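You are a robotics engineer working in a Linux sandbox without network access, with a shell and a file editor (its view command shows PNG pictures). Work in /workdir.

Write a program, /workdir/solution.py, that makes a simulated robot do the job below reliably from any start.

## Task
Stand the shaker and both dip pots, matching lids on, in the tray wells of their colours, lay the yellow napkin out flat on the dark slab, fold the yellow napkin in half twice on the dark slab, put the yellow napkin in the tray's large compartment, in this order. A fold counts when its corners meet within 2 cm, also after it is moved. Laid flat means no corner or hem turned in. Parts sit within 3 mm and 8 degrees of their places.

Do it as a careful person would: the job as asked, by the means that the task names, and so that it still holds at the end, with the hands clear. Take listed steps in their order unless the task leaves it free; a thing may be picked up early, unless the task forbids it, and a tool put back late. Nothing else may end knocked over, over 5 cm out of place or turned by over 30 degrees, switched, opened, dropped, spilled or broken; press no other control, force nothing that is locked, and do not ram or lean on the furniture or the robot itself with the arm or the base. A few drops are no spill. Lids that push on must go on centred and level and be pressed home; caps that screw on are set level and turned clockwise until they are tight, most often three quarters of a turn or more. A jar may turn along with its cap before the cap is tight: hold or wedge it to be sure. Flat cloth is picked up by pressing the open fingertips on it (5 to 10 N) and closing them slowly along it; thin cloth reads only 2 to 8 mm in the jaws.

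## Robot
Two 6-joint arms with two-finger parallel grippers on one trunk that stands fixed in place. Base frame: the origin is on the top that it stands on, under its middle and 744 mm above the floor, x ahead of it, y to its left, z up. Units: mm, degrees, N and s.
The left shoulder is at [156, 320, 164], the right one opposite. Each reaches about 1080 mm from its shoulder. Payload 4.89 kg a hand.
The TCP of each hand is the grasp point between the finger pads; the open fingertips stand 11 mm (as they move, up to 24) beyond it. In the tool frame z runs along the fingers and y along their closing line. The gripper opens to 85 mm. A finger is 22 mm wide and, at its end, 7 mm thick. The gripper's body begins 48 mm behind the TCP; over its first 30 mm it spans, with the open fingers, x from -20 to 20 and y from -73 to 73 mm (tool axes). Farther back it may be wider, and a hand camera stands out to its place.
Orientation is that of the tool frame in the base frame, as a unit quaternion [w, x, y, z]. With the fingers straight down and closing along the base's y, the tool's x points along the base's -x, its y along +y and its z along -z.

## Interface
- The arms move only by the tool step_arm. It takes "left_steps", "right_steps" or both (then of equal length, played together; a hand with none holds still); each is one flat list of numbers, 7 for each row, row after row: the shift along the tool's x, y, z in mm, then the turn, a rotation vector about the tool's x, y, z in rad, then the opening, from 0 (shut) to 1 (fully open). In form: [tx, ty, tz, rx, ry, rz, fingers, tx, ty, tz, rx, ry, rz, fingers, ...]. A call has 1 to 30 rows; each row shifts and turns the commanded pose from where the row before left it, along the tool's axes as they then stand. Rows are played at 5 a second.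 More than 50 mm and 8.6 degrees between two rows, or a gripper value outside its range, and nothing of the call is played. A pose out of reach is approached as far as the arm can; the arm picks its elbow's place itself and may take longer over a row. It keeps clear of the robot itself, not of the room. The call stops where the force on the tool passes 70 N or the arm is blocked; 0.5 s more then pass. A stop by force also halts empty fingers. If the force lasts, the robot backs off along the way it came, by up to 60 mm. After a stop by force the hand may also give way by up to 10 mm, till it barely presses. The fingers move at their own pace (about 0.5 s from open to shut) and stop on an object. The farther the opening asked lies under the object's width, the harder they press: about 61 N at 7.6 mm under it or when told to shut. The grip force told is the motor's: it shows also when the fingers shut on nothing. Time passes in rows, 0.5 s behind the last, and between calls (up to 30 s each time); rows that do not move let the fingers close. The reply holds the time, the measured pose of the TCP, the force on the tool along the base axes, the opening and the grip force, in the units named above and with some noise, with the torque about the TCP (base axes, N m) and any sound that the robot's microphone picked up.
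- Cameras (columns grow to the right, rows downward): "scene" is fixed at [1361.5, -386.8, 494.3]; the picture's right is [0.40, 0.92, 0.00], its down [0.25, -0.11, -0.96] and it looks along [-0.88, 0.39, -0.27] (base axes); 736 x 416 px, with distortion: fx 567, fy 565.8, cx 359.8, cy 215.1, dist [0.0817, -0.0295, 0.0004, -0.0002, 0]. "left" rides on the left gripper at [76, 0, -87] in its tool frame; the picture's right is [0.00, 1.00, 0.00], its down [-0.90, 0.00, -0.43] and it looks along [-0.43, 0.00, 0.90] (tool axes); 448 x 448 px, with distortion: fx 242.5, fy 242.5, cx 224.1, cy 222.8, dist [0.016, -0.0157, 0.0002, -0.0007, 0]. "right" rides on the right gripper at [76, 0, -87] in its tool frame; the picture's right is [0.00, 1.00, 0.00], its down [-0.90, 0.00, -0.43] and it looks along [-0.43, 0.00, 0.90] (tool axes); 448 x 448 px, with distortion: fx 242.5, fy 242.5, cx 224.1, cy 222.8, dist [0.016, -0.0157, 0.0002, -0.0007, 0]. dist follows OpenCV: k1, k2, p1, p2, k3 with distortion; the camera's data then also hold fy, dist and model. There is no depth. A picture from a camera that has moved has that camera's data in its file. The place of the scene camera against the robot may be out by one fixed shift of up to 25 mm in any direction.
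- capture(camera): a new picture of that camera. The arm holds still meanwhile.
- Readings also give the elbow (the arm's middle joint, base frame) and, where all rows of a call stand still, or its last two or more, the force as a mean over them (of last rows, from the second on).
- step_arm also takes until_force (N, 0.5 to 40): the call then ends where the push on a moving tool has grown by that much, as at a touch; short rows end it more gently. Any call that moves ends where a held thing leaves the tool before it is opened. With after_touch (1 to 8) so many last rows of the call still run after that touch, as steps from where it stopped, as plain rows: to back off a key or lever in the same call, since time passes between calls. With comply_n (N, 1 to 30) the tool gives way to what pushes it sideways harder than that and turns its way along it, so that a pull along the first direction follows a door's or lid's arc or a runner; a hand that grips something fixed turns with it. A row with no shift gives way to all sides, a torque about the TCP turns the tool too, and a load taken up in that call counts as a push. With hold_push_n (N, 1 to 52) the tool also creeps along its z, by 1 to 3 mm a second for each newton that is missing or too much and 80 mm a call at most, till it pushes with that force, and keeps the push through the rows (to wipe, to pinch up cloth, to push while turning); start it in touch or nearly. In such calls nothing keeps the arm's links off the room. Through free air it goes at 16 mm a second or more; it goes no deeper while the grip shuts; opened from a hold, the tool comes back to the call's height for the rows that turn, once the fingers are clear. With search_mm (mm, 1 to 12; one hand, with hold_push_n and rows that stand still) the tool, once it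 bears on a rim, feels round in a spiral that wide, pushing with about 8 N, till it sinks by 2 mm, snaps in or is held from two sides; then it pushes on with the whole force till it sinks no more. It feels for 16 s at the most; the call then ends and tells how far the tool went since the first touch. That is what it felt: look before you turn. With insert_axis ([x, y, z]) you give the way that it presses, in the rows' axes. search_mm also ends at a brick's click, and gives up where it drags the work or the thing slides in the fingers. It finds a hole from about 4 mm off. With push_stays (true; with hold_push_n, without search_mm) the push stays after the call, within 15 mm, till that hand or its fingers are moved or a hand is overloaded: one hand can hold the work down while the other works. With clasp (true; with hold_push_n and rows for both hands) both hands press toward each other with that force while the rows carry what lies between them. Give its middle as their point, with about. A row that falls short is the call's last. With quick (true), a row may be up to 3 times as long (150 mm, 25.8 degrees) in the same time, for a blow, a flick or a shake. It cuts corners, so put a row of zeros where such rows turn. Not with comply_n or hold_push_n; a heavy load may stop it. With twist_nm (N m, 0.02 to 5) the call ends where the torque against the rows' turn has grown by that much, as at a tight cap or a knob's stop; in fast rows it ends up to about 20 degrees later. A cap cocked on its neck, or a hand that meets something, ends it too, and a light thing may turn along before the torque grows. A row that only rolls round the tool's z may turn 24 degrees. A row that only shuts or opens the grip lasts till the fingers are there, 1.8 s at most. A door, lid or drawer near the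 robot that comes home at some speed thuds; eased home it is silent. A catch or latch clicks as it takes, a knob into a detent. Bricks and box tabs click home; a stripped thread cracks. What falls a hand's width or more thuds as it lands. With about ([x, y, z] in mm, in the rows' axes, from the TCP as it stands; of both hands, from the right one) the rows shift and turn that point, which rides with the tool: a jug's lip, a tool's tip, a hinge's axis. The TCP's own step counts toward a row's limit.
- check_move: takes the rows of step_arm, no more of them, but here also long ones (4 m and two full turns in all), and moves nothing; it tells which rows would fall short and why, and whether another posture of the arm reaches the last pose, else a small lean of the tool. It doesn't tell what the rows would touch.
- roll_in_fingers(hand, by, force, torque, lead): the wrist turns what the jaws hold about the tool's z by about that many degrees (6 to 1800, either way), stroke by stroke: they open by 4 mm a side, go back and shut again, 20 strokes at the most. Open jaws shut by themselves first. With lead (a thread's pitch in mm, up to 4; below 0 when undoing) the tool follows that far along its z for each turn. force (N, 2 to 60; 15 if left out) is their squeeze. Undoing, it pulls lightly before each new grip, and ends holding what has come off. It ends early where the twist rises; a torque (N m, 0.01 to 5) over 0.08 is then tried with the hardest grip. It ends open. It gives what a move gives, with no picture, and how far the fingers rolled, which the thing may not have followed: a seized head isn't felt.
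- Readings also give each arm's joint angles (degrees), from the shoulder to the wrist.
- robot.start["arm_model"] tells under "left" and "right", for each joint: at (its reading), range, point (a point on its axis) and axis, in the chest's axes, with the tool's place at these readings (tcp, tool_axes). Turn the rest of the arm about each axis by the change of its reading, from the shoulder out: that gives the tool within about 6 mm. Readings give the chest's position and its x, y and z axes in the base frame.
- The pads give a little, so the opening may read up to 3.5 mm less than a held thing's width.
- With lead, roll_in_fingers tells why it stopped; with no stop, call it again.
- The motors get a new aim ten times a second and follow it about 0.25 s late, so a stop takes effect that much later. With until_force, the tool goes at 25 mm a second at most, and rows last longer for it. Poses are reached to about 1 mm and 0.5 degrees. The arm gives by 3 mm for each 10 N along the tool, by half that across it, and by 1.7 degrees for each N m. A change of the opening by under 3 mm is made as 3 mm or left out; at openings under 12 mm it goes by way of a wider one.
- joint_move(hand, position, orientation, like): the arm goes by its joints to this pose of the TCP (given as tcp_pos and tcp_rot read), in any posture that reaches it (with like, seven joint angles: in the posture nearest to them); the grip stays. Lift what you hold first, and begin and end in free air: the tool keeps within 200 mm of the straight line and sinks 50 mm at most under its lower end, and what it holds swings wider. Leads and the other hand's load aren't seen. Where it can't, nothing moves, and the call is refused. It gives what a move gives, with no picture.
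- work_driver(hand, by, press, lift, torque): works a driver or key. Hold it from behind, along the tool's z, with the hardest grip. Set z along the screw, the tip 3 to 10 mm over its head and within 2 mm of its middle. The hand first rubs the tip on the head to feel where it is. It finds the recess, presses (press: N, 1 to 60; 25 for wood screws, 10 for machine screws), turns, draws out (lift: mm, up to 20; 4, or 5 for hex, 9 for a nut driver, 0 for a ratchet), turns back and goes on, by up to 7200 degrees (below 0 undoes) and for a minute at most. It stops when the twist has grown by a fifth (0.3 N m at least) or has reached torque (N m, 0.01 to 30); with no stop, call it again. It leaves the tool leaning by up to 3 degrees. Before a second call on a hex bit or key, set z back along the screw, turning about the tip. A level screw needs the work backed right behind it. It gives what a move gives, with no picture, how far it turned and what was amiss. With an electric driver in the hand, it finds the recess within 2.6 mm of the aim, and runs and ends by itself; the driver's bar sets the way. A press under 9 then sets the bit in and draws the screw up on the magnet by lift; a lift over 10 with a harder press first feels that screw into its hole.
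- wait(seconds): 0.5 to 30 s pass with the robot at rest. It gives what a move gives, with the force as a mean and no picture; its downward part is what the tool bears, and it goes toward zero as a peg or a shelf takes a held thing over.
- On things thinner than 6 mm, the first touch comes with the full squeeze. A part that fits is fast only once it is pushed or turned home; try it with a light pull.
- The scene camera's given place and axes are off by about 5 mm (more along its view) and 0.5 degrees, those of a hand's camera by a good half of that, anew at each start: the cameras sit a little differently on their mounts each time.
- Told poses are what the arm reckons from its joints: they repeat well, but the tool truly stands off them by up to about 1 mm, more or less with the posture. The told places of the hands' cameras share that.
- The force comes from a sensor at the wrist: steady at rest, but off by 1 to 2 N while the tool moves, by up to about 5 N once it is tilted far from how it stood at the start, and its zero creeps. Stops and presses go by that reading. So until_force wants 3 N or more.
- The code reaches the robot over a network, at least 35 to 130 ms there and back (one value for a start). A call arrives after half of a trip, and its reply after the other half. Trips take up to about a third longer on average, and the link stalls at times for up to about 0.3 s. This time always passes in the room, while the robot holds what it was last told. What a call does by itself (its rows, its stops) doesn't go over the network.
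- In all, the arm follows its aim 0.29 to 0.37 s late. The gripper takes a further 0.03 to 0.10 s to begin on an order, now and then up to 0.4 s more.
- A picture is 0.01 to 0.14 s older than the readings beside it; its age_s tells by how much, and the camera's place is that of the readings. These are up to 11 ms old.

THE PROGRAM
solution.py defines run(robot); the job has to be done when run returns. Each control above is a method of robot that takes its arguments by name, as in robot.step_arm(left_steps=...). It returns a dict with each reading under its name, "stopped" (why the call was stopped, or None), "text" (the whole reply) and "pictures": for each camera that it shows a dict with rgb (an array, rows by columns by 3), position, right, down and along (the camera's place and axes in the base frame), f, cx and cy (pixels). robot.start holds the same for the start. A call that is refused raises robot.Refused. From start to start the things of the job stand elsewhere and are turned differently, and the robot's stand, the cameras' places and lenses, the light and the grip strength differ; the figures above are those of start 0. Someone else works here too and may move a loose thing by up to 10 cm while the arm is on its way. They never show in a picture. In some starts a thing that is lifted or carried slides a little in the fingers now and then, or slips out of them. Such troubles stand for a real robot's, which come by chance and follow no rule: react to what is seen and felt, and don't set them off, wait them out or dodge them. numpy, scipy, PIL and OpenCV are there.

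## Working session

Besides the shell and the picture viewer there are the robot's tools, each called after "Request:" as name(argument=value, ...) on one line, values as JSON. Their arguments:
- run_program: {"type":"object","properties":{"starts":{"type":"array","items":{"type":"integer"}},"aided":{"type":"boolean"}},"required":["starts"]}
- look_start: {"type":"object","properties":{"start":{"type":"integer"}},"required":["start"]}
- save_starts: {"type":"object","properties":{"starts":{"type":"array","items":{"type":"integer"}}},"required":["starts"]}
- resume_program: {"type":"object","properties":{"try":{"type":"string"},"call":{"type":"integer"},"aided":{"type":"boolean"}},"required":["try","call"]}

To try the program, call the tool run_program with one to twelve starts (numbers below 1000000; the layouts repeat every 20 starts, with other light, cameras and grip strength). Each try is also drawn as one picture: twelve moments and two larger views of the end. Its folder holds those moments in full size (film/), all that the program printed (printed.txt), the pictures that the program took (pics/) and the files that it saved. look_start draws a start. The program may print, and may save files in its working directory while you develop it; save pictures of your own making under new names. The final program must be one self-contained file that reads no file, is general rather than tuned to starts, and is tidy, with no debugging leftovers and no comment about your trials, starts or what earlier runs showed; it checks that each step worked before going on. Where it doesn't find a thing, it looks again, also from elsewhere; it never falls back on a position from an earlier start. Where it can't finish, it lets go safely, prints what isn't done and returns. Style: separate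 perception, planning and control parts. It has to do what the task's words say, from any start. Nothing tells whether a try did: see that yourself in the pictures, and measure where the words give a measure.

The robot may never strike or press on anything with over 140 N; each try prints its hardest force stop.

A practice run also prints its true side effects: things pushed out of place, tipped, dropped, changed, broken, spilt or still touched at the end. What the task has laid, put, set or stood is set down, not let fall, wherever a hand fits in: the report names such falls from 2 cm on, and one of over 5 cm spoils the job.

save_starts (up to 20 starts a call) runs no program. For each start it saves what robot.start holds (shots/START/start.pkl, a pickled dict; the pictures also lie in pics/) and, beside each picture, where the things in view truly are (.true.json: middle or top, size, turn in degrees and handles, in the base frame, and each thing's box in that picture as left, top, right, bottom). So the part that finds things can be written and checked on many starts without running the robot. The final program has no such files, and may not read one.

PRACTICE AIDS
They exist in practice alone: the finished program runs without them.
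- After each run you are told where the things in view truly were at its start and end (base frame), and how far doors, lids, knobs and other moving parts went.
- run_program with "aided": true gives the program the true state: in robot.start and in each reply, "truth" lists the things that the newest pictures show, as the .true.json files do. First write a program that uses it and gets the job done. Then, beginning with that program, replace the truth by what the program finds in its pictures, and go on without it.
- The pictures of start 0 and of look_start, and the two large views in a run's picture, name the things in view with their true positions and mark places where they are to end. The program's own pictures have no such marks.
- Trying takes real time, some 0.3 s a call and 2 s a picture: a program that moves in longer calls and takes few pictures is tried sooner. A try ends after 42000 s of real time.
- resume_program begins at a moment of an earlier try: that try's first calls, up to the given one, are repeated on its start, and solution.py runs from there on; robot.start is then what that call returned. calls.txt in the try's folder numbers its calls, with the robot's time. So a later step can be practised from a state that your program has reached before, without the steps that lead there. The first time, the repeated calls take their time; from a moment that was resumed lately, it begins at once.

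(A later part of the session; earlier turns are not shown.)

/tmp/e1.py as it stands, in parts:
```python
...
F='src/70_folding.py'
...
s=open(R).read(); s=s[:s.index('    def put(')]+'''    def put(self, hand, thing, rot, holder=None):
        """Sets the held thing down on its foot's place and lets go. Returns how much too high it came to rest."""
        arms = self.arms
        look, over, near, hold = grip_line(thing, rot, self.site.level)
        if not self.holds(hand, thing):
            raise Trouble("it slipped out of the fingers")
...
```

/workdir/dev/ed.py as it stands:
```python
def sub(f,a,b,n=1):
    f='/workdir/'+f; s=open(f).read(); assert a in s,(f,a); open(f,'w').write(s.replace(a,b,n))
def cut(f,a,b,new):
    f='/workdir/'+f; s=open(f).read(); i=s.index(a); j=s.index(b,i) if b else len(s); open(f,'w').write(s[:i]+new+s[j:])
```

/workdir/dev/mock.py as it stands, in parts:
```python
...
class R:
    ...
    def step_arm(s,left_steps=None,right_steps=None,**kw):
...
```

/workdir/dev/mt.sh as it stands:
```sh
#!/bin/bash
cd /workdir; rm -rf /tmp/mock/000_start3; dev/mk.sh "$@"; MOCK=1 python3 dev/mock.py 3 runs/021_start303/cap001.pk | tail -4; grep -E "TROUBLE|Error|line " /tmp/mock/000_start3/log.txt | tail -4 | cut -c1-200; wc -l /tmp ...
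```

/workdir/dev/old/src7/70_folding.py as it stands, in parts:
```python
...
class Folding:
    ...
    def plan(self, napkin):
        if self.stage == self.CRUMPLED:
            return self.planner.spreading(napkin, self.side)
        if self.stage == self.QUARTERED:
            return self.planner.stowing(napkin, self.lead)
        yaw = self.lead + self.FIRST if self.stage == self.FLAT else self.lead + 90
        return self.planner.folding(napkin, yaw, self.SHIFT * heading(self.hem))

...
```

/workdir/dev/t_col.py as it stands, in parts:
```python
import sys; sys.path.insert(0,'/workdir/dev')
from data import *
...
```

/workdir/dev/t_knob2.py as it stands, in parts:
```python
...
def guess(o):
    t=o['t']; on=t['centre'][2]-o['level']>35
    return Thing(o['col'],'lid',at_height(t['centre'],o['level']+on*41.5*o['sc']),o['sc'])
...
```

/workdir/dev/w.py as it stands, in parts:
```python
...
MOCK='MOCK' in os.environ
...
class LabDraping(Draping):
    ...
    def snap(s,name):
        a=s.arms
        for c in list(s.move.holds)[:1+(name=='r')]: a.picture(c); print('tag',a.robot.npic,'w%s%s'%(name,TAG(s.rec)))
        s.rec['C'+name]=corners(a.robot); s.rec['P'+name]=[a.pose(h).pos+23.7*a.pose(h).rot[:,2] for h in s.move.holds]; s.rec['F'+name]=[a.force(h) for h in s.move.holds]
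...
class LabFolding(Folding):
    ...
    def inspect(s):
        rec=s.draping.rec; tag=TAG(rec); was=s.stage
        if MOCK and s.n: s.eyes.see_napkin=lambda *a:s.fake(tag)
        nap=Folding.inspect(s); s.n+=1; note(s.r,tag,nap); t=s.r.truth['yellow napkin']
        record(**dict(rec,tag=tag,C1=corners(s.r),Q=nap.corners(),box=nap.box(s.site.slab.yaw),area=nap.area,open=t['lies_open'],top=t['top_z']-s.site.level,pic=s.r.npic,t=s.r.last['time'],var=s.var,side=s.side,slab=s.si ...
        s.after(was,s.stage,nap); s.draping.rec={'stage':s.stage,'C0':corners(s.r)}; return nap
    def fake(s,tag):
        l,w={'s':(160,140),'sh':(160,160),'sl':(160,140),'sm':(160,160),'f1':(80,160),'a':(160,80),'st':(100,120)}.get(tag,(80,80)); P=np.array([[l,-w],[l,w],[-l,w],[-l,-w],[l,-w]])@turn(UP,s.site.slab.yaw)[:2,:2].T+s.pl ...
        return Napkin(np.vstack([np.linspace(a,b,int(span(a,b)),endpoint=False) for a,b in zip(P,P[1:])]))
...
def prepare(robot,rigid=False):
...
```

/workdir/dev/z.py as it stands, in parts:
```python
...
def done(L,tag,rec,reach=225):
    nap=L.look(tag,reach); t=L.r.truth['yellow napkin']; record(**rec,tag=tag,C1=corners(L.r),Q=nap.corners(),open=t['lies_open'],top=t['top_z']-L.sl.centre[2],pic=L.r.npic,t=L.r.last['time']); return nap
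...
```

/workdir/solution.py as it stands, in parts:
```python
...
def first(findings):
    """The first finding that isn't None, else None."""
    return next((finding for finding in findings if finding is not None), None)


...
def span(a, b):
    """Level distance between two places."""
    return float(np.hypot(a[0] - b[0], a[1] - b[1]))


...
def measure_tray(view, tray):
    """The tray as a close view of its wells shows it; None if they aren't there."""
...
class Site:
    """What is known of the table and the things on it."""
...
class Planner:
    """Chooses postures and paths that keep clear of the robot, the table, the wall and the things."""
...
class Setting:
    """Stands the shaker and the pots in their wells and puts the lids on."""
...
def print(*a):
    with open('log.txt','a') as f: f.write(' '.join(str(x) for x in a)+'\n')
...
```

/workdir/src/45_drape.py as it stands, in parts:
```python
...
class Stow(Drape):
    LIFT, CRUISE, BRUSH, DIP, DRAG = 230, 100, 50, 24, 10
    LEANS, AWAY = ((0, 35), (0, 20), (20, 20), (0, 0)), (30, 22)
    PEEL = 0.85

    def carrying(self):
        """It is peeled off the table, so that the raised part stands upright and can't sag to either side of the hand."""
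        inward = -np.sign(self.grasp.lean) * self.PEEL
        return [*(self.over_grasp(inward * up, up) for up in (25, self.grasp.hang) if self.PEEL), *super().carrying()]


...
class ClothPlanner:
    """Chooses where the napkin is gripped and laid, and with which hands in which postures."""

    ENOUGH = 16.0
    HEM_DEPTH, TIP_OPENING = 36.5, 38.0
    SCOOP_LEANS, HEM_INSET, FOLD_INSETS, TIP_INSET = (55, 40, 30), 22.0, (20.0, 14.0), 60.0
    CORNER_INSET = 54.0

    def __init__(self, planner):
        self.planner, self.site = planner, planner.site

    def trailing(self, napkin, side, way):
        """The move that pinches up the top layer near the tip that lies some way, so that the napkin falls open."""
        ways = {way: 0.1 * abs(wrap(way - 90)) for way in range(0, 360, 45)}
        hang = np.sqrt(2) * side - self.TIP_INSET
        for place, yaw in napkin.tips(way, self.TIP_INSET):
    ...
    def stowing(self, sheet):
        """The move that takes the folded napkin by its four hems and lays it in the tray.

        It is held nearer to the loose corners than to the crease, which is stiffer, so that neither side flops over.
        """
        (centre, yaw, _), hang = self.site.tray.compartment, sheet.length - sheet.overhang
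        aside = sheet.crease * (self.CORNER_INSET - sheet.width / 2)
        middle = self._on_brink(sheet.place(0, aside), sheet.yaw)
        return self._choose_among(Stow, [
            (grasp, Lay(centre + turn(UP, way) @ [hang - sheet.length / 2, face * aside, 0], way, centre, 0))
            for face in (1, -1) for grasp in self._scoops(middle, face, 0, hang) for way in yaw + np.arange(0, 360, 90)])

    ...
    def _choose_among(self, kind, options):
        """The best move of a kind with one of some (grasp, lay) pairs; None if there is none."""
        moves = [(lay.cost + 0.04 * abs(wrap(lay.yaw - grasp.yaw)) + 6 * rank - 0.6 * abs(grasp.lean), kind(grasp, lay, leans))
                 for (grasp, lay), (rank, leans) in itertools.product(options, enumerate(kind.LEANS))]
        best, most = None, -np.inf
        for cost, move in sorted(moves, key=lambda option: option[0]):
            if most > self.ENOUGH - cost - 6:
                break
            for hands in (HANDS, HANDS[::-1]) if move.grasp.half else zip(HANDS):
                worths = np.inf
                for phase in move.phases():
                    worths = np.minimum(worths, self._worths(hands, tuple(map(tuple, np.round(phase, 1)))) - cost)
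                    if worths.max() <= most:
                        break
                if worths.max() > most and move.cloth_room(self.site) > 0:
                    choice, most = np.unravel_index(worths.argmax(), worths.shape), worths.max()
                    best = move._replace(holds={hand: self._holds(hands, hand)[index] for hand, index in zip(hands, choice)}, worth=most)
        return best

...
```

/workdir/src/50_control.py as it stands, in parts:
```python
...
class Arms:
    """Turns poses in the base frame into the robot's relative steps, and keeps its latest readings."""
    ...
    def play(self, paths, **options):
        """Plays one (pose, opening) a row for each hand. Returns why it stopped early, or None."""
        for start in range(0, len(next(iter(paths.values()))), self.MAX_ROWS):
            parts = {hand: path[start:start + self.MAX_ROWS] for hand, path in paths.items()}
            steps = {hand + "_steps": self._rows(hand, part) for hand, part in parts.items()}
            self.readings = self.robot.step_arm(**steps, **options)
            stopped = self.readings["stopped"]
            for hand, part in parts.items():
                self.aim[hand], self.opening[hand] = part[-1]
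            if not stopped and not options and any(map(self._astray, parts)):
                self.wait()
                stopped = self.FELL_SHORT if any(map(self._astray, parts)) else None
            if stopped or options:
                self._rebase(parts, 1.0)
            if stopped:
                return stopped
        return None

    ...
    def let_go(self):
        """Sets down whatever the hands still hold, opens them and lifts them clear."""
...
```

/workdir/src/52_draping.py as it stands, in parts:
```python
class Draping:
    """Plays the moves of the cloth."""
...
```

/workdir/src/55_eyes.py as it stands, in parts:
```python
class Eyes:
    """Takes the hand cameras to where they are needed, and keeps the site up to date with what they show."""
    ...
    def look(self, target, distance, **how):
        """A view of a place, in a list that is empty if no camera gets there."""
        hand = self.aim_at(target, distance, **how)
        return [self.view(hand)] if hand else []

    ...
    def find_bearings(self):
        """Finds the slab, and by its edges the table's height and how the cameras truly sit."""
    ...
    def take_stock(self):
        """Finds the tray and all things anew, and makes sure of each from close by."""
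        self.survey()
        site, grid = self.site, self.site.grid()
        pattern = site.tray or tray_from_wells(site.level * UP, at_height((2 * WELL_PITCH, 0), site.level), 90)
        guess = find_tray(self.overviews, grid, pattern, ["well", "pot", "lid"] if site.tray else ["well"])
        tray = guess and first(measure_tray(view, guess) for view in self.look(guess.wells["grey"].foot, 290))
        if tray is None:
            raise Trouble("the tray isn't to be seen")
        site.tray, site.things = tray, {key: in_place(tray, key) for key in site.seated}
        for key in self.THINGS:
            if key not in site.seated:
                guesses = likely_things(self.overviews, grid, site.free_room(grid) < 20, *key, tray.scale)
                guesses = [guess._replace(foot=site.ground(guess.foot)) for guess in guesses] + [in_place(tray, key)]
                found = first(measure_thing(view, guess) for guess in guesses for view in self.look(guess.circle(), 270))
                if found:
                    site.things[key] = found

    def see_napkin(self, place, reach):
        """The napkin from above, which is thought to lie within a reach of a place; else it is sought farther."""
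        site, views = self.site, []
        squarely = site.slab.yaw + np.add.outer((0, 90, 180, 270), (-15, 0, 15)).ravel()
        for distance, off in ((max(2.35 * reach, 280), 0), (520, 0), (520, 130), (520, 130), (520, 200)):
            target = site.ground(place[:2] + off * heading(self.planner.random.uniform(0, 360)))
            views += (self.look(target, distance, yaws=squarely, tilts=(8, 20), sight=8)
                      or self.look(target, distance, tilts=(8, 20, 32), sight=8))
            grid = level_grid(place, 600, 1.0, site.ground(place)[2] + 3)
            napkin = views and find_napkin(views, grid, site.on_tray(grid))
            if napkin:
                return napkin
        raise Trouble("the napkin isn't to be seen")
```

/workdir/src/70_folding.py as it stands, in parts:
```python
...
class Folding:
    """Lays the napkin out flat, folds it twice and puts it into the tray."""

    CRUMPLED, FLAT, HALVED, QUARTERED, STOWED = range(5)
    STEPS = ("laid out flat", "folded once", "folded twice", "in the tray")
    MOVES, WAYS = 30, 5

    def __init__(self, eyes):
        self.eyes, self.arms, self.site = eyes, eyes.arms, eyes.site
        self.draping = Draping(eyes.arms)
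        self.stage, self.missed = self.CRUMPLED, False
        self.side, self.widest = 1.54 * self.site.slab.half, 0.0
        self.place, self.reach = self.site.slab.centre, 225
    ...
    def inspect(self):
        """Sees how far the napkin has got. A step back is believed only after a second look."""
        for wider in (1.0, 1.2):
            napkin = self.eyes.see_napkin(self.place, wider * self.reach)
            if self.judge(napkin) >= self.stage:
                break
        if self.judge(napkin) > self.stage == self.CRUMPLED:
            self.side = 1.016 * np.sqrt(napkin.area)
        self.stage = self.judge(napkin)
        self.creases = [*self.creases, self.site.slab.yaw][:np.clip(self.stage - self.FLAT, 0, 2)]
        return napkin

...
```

```bash
cd /workdir && cat src/10_view.py
```

```text
# ======================================================================================
# Perception: pictures
# ======================================================================================

class Camera:
    """The geometry of a picture. `mount` corrects the camera's place (mm) and axes (degrees), along its own axes."""

    def __init__(self, picture, mount=(0.0,) * 6):
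        axes = np.stack([picture["right"], picture["down"], picture["along"]], -1).astype(float)
        self.origin = np.asarray(picture["position"], float) + axes @ mount[:3]
        self.axes = axes @ Rotation.from_rotvec(np.radians(mount[3:])).as_matrix()
        self.focal = np.array([picture["f"], picture.get("fy", picture["f"])], float)
        self.centre = np.array([picture["cx"], picture["cy"]], float)
        self.distortion = np.array(picture.get("dist", np.zeros(5)), float)

    def pixels(self, places):
        x, y, z = np.moveaxis((places - self.origin) @ self.axes, -1, 0)
        x, y = x / np.maximum(z, 1e-3), y / np.maximum(z, 1e-3)
        k1, k2, p1, p2, k3 = self.distortion
        r2 = np.minimum(x * x + y * y, 2.2)
        gain = 1 + r2 * (k1 + r2 * (k2 + r2 * k3)) + 2 * np.clip(p1 * y + p2 * x, -0.1, 0.1)
        return np.stack([x * gain + p2 * r2, y * gain + p1 * r2], -1) * self.focal + self.centre

    def on_level(self, pixels, z):
        """The places at a height that pixels look at."""
        lens = np.array([[self.focal[0], 0, self.centre[0]], [0, self.focal[1], self.centre[1]], [0, 0, 1]])
        flat = cv2.undistortPoints(np.reshape(pixels, (-1, 1, 2)).astype(float), lens, self.distortion)[:, 0]
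        rays = np.c_[flat, np.ones(len(flat))] @ self.axes.T
        return self.origin + rays * ((z - self.origin[2]) / np.minimum(rays[:, 2:], -1e-3))

    def pixel_size(self, place):
        return np.linalg.norm(place - self.origin) / self.focal[0]


class View(Camera):
    """A hand camera's picture, balanced by the colour `white`, with the open gripper and `robot_parts` blanked."""

    def __init__(self, picture, mount=(0.0,) * 6, white=1.0, robot_parts=None):
        super().__init__(picture, mount)
        self.rgb = (np.asarray(picture["rgb"]) / white).astype(np.float32)
        pixels = np.stack(np.indices(self.rgb.shape[:2])[::-1], -1)
        x, y = np.moveaxis((pixels - self.centre) / self.focal, -1, 0)
        self.rgb[y > np.interp(abs(x), [0.27, 0.3, 0.55, 0.8], [0.58, 0.1, 0.1, 0.3])] = np.nan
        if robot_parts is not None:
            coarse = pixels[2::4, 2::4]
            ends = self.on_level(coarse, 50.0)
            gaps = gap(capsules([(self.origin + 0 * ends, ends, 3)]), robot_parts).reshape(coarse.shape[:2])
            self.rgb[cv2.resize(gaps, self.rgb.shape[1::-1]) < 0] = np.nan

    def colours(self, places):
        """The colours seen at a two-dimensional array of places; NaN where they aren't shown."""
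        pixels = np.clip(self.pixels(places), -9, 9999).astype(np.float32)
        return cv2.remap(self.rgb, pixels, None, cv2.INTER_LINEAR, borderValue=(np.nan,) * 3)


def level_grid(centre, half, step, z):
    """Places on a level grid: x grows with the rows and y with the columns."""
    xs, ys = (np.arange(-reach, reach + step / 2, step) for reach in np.broadcast_to(half, 2))
    return np.stack([*np.meshgrid(centre[0] + xs, centre[1] + ys, indexing="ij"), np.full((len(xs), len(ys)), z)], -1)


def tone(colours):
    """Colours on a scale on which a step doesn't depend on the light."""
    return np.log(colours + 8.0)


def tint(colours, name):
    """How surely (0 to 1) colours are of the named kind."""
    tones = tone(colours)
    warm, gold = tones[..., 0] - tones[..., 1], tones[..., 1] - tones[..., 2]
    red = ramp(warm - np.interp(gold, (0, 0.4, 1.4), (0, 0.32, 0.62)), 0.08, 0.25)
    if name == "red":
        return red
    if name == "green":
        return ramp(-warm, 0.05, 0.15) * ramp(gold, 0.03, 0.16)
    if name == "grey":
        return ramp(np.hypot(warm, gold), 0.3, 0.15)
    return ramp(gold, 0.12, 0.25) * ramp(warm, 0.0, 0.06) * (1 - red)


def edge_points(view, places, outward, reach, brighter_outside=False):
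    """The sharpest step in colour along each line through `places`, and how strong it is."""
    pixel = view.pixel_size(places.mean(0))
    offsets = np.arange(-reach - 2 * pixel, reach + 2 * pixel, pixel / 4)
    seen = view.colours(places[:, None] + outward[:, None] * offsets[:, None]) + 8.0
    slopes = ndimage.gaussian_filter1d(seen, 3, axis=1, order=1, mode="nearest") / seen.mean(1, keepdims=True)
    steps = np.nan_to_num(slopes.mean(-1) if brighter_outside else np.linalg.norm(slopes, axis=-1))[:, 8:-8]
    best = steps.argmax(1)
    return places + outward * offsets[8 + best, None], 4 * steps.max(1) * (best > 0) * (best < steps.shape[1] - 1)


# ======================================================================================
# Perception: the slab, the table and the cameras' mounts
# ======================================================================================

class Square(namedtuple("Square", "centre yaw half")):
    """A level square."""

    def axes(self):
        return turn(UP, self.yaw)

    def beyond(self, places):
        """How far places lie outside the square; below 0 inside."""
        return abs((places[..., :2] - self.centre[:2]) @ self.axes()[:2, :2]).max(-1) - self.half

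    def outline(self, per_side):
        outward = np.repeat([at_height(heading(self.yaw + 90 * side), 0) for side in range(4)], per_side, axis=0)
        along = np.tile(np.linspace(-0.93, 0.93, per_side), 4)[:, None] * np.cross(UP, outward)
        return self.centre + self.half * (outward + along), outward


def find_slab(view):
    """The dark square on the light table, roughly; None if the view doesn't show it."""
    centres = level_grid((330, 0), (220, 320), 10, 0.0).reshape(-1, 1, 3)
    best, least = None, 0.22
    for yaw in range(-45, 45, 3):
        rim, outward = Square(np.zeros(3), yaw, 210.0).outline(10)
        steps = tone(view.colours(centres + rim + 11 * outward)) - tone(view.colours(centres + rim - 11 * outward))
        scores = np.clip(np.nan_to_num(steps[..., 0]), -0.2, 0.6).mean(1)
        if scores.max() > least:
            best, least = Square(centres[scores.argmax(), 0], yaw, 210.0), scores.max()
    return best


def calibrate(pictures, slab):
    """The slab and the hand cameras' mounts that bring its edges together in all (hand, picture) pairs."""
    def unpack(values):
        return Square(values[:3], values[3], values[4]), dict(zip(HANDS, values[5:].reshape(2, 6)))

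    def misses(values):
        slab, mounts = unpack(values)
        off_edge = [slab.beyond(Camera(picture, mounts[hand]).on_level(pixels, slab.centre[2]))
                    for (hand, picture), pixels in zip(pictures, edges) if len(pixels)]
        return np.concatenate([*off_edge, values[2:3] / 8, values[5:] / np.tile([2, 2, 6, 0.3, 0.3, 0.3], 2)])

    values = np.array([*slab.centre, slab.yaw, slab.half, *np.zeros(12)])
    for reach, slack in ((22, 3.0), (8, 1.0), (4, 0.5)):
        slab, mounts = unpack(values)
        edges = []
        for hand, picture in pictures:
            view = View(picture, mounts[hand])
            points, strengths = edge_points(view, *slab.outline(40), reach, brighter_outside=True)
            edges.append(view.pixels(points[strengths > 0.1]))
        values = optimize.least_squares(misses, values, loss="cauchy", f_scale=slack, x_scale="jac").x
    return unpack(values)


def table_white(views, slab):
    """The colour of the table beside the slab, by which a camera's pictures are balanced."""
    rim, outward = slab.outline(40)
    seen = np.vstack([view.colours((rim + 8 * outward)[None])[0][edge_points(view, rim, outward, 4, True)[1] > 0.1]
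                      for view in views])
    return np.nanmedian(seen / seen.mean(-1, keepdims=True), axis=0)


def find_brink(views, slab):
    """How far the table's front edge lies ahead of the slab's middle; None if the views don't show it."""
    rim, ahead = (side[:40] for side in slab.outline(40))
    for reach in (20, 45, 80):
        edges = [edge_points(view, rim + (7 + reach) * ahead, -ahead, reach, brighter_outside=True) for view in views]
        found = np.concatenate([(points[strengths > 0.08] - slab.centre) @ ahead[0] for points, strengths in edges])
        if len(found) > 30 and np.median(abs(found - np.median(found))) < 3:
            return float(np.median(found))
    return None


def find_wall(views, slab):
    """The table's left end, beyond which no arm may go, as (normal, distance); None if the views don't show it."""
    ahead, left = slab.axes().T[:2]
    reaches = np.arange(slab.half + 60, 1000, 3.0)
    places = slab.centre + reaches[:, None, None] * left + np.linspace(-slab.half, slab.half, 40)[:, None] * ahead
    drops = np.array([(tone(view.colours(places - 7 * left)) - tone(view.colours(places + 7 * left))).min(-1)
                      for view in views])
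    scores = np.clip(np.nan_to_num(np.fmax.reduce(drops)), 0, 0.45).mean(1)
    ends = np.flatnonzero(scores > 0.33)
    return (left, left @ slab.centre + reaches[ends[-1]] - 12) if len(ends) else None
```

```bash
cd /workdir && mkdir -p dev/old/src13 && cp src/*.py dev/old/src13/
cat > /tmp/e.py <<'E'
import sys; sys.path.insert(0,'/workdir/dev')
from ed import *
sub('src/45_drape.py',"- 0.6 * abs(grasp.lean)","- 1.5 * abs(grasp.lean)")
sub('src/45_drape.py',"    PEEL = 0.85\n","    PEEL = 0.95  # how far the hand moves over the cloth for each mm that it rises\n")
sub('src/45_drape.py'," for up in (25, self.grasp.hang) if self.PEEL)"," for up in (25, self.grasp.hang))")
sub('src/45_drape.py',"""    SCOOP_LEANS, HEM_INSET, FOLD_INSETS, TIP_INSET = (55, 40, 30), 22.0, (20.0, 14.0), 60.0
    CORNER_INSET = 54.0
""","""    SCOOP_LEANS = (55, 40, 30)
    HEM_INSET, FOLD_INSETS, TIP_INSET, CORNER_INSET = 22.0, (20.0, 14.0), 60.0, 46.0
""")
sub('src/45_drape.py',"face * aside, 0], way, centre, 0))","face * aside, 0], way, centre, 30 - 30 * face))")
sub('src/55_eyes.py','''        tray = guess and first(measure_tray(view, guess) for view in self.look(guess.wells["grey"].foot, 290))
''','''        tray = guess and self.see_tray(guess)
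''')
sub('src/55_eyes.py','''    def see_napkin(self''','''    def see_tray(self, guess):
        return first(measure_tray(view, guess) for view in self.look(guess.wells["grey"].foot, 290))

    def check_tray(self):
        """Finds the tray anew unless it is seen to stand where it did."""
        known, seen = self.site.tray, self.see_tray(self.site.tray)
        if seen is None or max(span(well.foot, known.wells[colour].foot) for colour, well in seen.wells.items()) > 6:
            self.take_stock()

    def see_napkin(self''')
sub('src/70_folding.py','''        for wider in (1.0, 1.2):
''','''        if self.stage == self.QUARTERED:
            self.eyes.check_tray()
        for wider in (1.0, 1.2):
''')
E
python3 /tmp/e.py
cat > src/90_run.py <<'E'


# ======================================================================================
# The job
# ======================================================================================

def get_bearings(eyes):
    """Returns whether the table has been found and measured."""
    for _ in range(3):
        try:
            eyes.find_bearings()
            return True
        except Trouble as trouble:
            print("table: %s" % trouble)
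            eyes.arms.let_go()
    return False


def run(robot):
    """Does the job's steps in their order, as far as they work out, and prints those that aren't done."""
    eyes = Eyes(Arms(robot, Planner(Site())))
    undone = ["shaker, pots and lids in the tray", *Folding.STEPS]
    if get_bearings(eyes):
        undone = ["%s %s in its place" % key for key in Setting(eyes).run()]
        undone += Folding.STEPS if undone else Folding(eyes).run()
    eyes.arms.let_go()
    print("Not done: %s." % "; ".join(undone) if undone else "Done.")
E
python3 - <<'E'
import sys; sys.path.insert(0,'/workdir/dev')
from ed import *
sub('src/70_folding.py','''    STEPS = ("laid out flat", "folded once", "folded twice", "in the tray")''','''    STEPS = ("napkin laid out flat", "napkin folded once", "napkin folded twice", "napkin in the tray")''')
sub('src/50_control.py','''            self.readings = self.robot.step_arm(**steps, **options)
''','''            try:
                self.readings = self.robot.step_arm(**steps, **options)
            except self.robot.Refused as refusal:
                return "was refused: %s" % refusal
''')
E
cat > dev/fin.sh <<'E'
#!/bin/bash
cd /workdir; cat src/*.py > solution.py; python3 -m py_compile solution.py; python3 dev/undef.py x; wc solution.py
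E
chmod +x dev/fin.sh; dev/fin.sh; cat dev/mock.py | head -70; head -c 300 src/30_kin.py | cat -A | head -3; tail -c 200 src/20_napkin.py | cat -A | tail -3
```

```text
  2114  13017 108622 solution.py
"""kinematic mock: python3 dev/mock.py START [resume_cap.pk] -> runs solution.py in /tmp/mock/000_startS, pictures faked from a flat ortho texture"""
import sys,os,pickle,json,numpy as np,runpy,cv2,glob
from scipy.spatial.transform import Rotation as Rot
S=int(sys.argv[1]); st=pickle.load(open(f'/workdir/shots/{S%20}/start.pkl','rb')); T={}
for c in('scene','left','right'): T.update({t['name']:t for t in json.load(open(f'/workdir/shots/{S%20}/pics/000_{c}.true.json'))['things']})
tex=st['pictures']['scene']
if len(sys.argv)>2:
    d=pickle.load(open(sys.argv[2],'rb')); st.update(d['read']); T.update(d['truth']); tex=d['pic']
st['truth']=list(T.values()); z0=T['salsa pot']['foot_top_z'][0] if 'salsa pot' in T else -5
sl=T.get('dark slab',{'top':[316,68,z0],'yaw':-94,'name':'dark slab'}); T['dark slab']=sl; st['truth']=list(T.values()); WN=-np.array([np.cos(np.radians(sl['yaw'])),np.sin(np.radians(sl['yaw'])),0]); WD=WN@sl['top']+635
G=runpy.run_path('/workdir/solution.py')
class R:
    class Refused(Exception): pass
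    def __init__(s):
        s.start=st; s.t=0; s.P={h:(np.array(st[h+'_tcp_pos']),Rot.from_quat(np.roll(st[h+'_tcp_rot'],-1)).as_matrix()) for h in('left','right')}; s.w={h:st[h+'_width'] for h in s.P}; s.minroom=999
    def rep(s,stopped=None):
        r={'time':s.t,'stopped':stopped,'text':'every row is in reach','truth':st['truth']}
        for h,(p,M) in s.P.items():
            q=G['arm_joints'](h,G['Pose'](p,M))
            r.update({h+'_tcp_pos':p.round(1).tolist(),h+'_tcp_rot':np.roll(Rot.from_matrix(M).as_quat(),1).tolist(),h+'_ft_force':[0,0,0],h+'_width':max(s.w[h],1.8),h+'_grip_force':0 if s.w[h]>5 else 30,h+'_joint angles':np.insert(q,2,0).tolist()})
        return r
    def step_arm(s,left_steps=None,right_steps=None,**kw):
        A={h:np.reshape(v,(-1,7)) for h,v in(('left',left_steps),('right',right_steps)) if v is not None}; n=len(list(A.values())[0]); assert 1<=n<=30 and all(len(v)==n for v in A.values())
        for i in range(n):
            for h,v in A.items():
                r=v[i]; assert np.linalg.norm(r[:3])<=50 and np.degrees(np.linalg.norm(r[3:6]))<=8.6 and 0<=r[6]<=1,r
                p,M=s.P[h]; s.P[h]=(p+M@r[:3],M@Rot.from_rotvec(r[3:6]).as_matrix()); s.w[h]=r[6]*85
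            q={h:G['arm_joints'](h,G['Pose'](*s.P[h])) for h in s.P}
            for h in A:
                o=G['OTHER'][h]; L=G['arm_shape'](h,q[h],s.w[h])[1]; room=np.nan_to_num(min(G['own_room'](q[h],L),G['mutual_room'](L,G['arm_shape'](o,q[o],s.w[o])[1]),WD-(np.maximum(L.starts@WN,L.ends@WN)+L.radii)[2:].max()),nan=-999)
                if room<min(0,s.minroom-5): s.minroom=room; print('ROOM',round(float(room)),h,round(s.t,1),s.P[h][0].round(),q[h].round())
            s.t+=.2
            if 'until_force' in kw and min(s.P[h][0][2] for h in A)<z0+24: return s.rep('force changed')
        s.t+=.6; s.minroom=999; return s.rep()
    def wait(s,seconds): s.t+=seconds; return s.rep()
    def check_move(s,**kw): return s.rep()
    def capture(s,camera):
        pic=dict(st['pictures'][camera])
        if camera!='scene':
            p,M=s.P[camera]; pic.update(position=p+M@[76,0,-87],right=M[:,1],down=M@[-.9026,0,-.4305],along=M@[-.4305,0,.9026])
            v,u=np.mgrid[:448,:448]; d=pic['along']+((u-pic['cx'])/pic['f'])[...,None]*pic['right']+((v-pic['cy'])/pic['f'])[...,None]*pic['down']
            X=pic['position']+d*((z0-pic['position'][2])/np.minimum(d[...,2],-1e-3))[...,None]-tex['position']; z=X@tex['along']
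            pic['rgb']=cv2.remap(np.asarray(tex['rgb']),(X@tex['right']/z*tex['f']+tex['cx']).astype('f'),(X@tex['down']/z*tex['f']+tex['cy']).astype('f'),1)
        return dict(s.rep(),pictures={camera:pic})
d=f'/tmp/mock/000_start{S}'; os.makedirs(d,exist_ok=True); os.chdir(d)
for f in glob.glob('*'): os.remove(f)
r=R(); G['run'](r); print('mock done',S,round(r.t))
# ======================================================================================$
# Planning: the arms$
# ======================================================================================$
            outward = unit(tip - near.mean(0))$
            if self.depth(tip - inset * outward) > 10:$
                yield tip - inset * outward, bearing(outward)$
```

```bash
cd /workdir && sed -i '1i\\n' src/30_kin.py src/50_control.py && python3 - <<'E'
import sys; sys.path.insert(0,'/workdir/dev')
from ed import *
sub('src/90_run.py','''    eyes.arms.let_go()
    print("Not''','''    print("Not''')
E
head -4 src/30_kin.py; cat > dev/e45.py <<'E'
class D45(LabDraping):
    def secure(s,hands):
        Draping.secure(s,hands)
        if isinstance(s.move,(Stow,Flatten)): s.snap('h')
class F45(LabFolding):
    LOOKS=20
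def main(robot):
    eyes=prepare(robot,True); F=F45(eyes,D45)
    try: print('left',F.run())
    except Stop: pass
E
python3 - <<'E'
import sys; sys.path.insert(0,'/workdir/dev')
from ed import *
sub('dev/w.py',"        if MOCK and s.n: s.eyes.see_napkin=lambda *a:s.fake(tag)","        if MOCK and s.n: s.eyes.see_napkin=lambda *a:s.fake(tag); s.eyes.check_tray=lambda:0")
E
dev/mt.sh dev/w.py dev/e45.py; dev/fin.sh
```

```text
# ======================================================================================
# Planning: the arms
mock done 3 543
21 /tmp/mock/000_start3/rec.jsonl
  2117  13016 108603 solution.py
```

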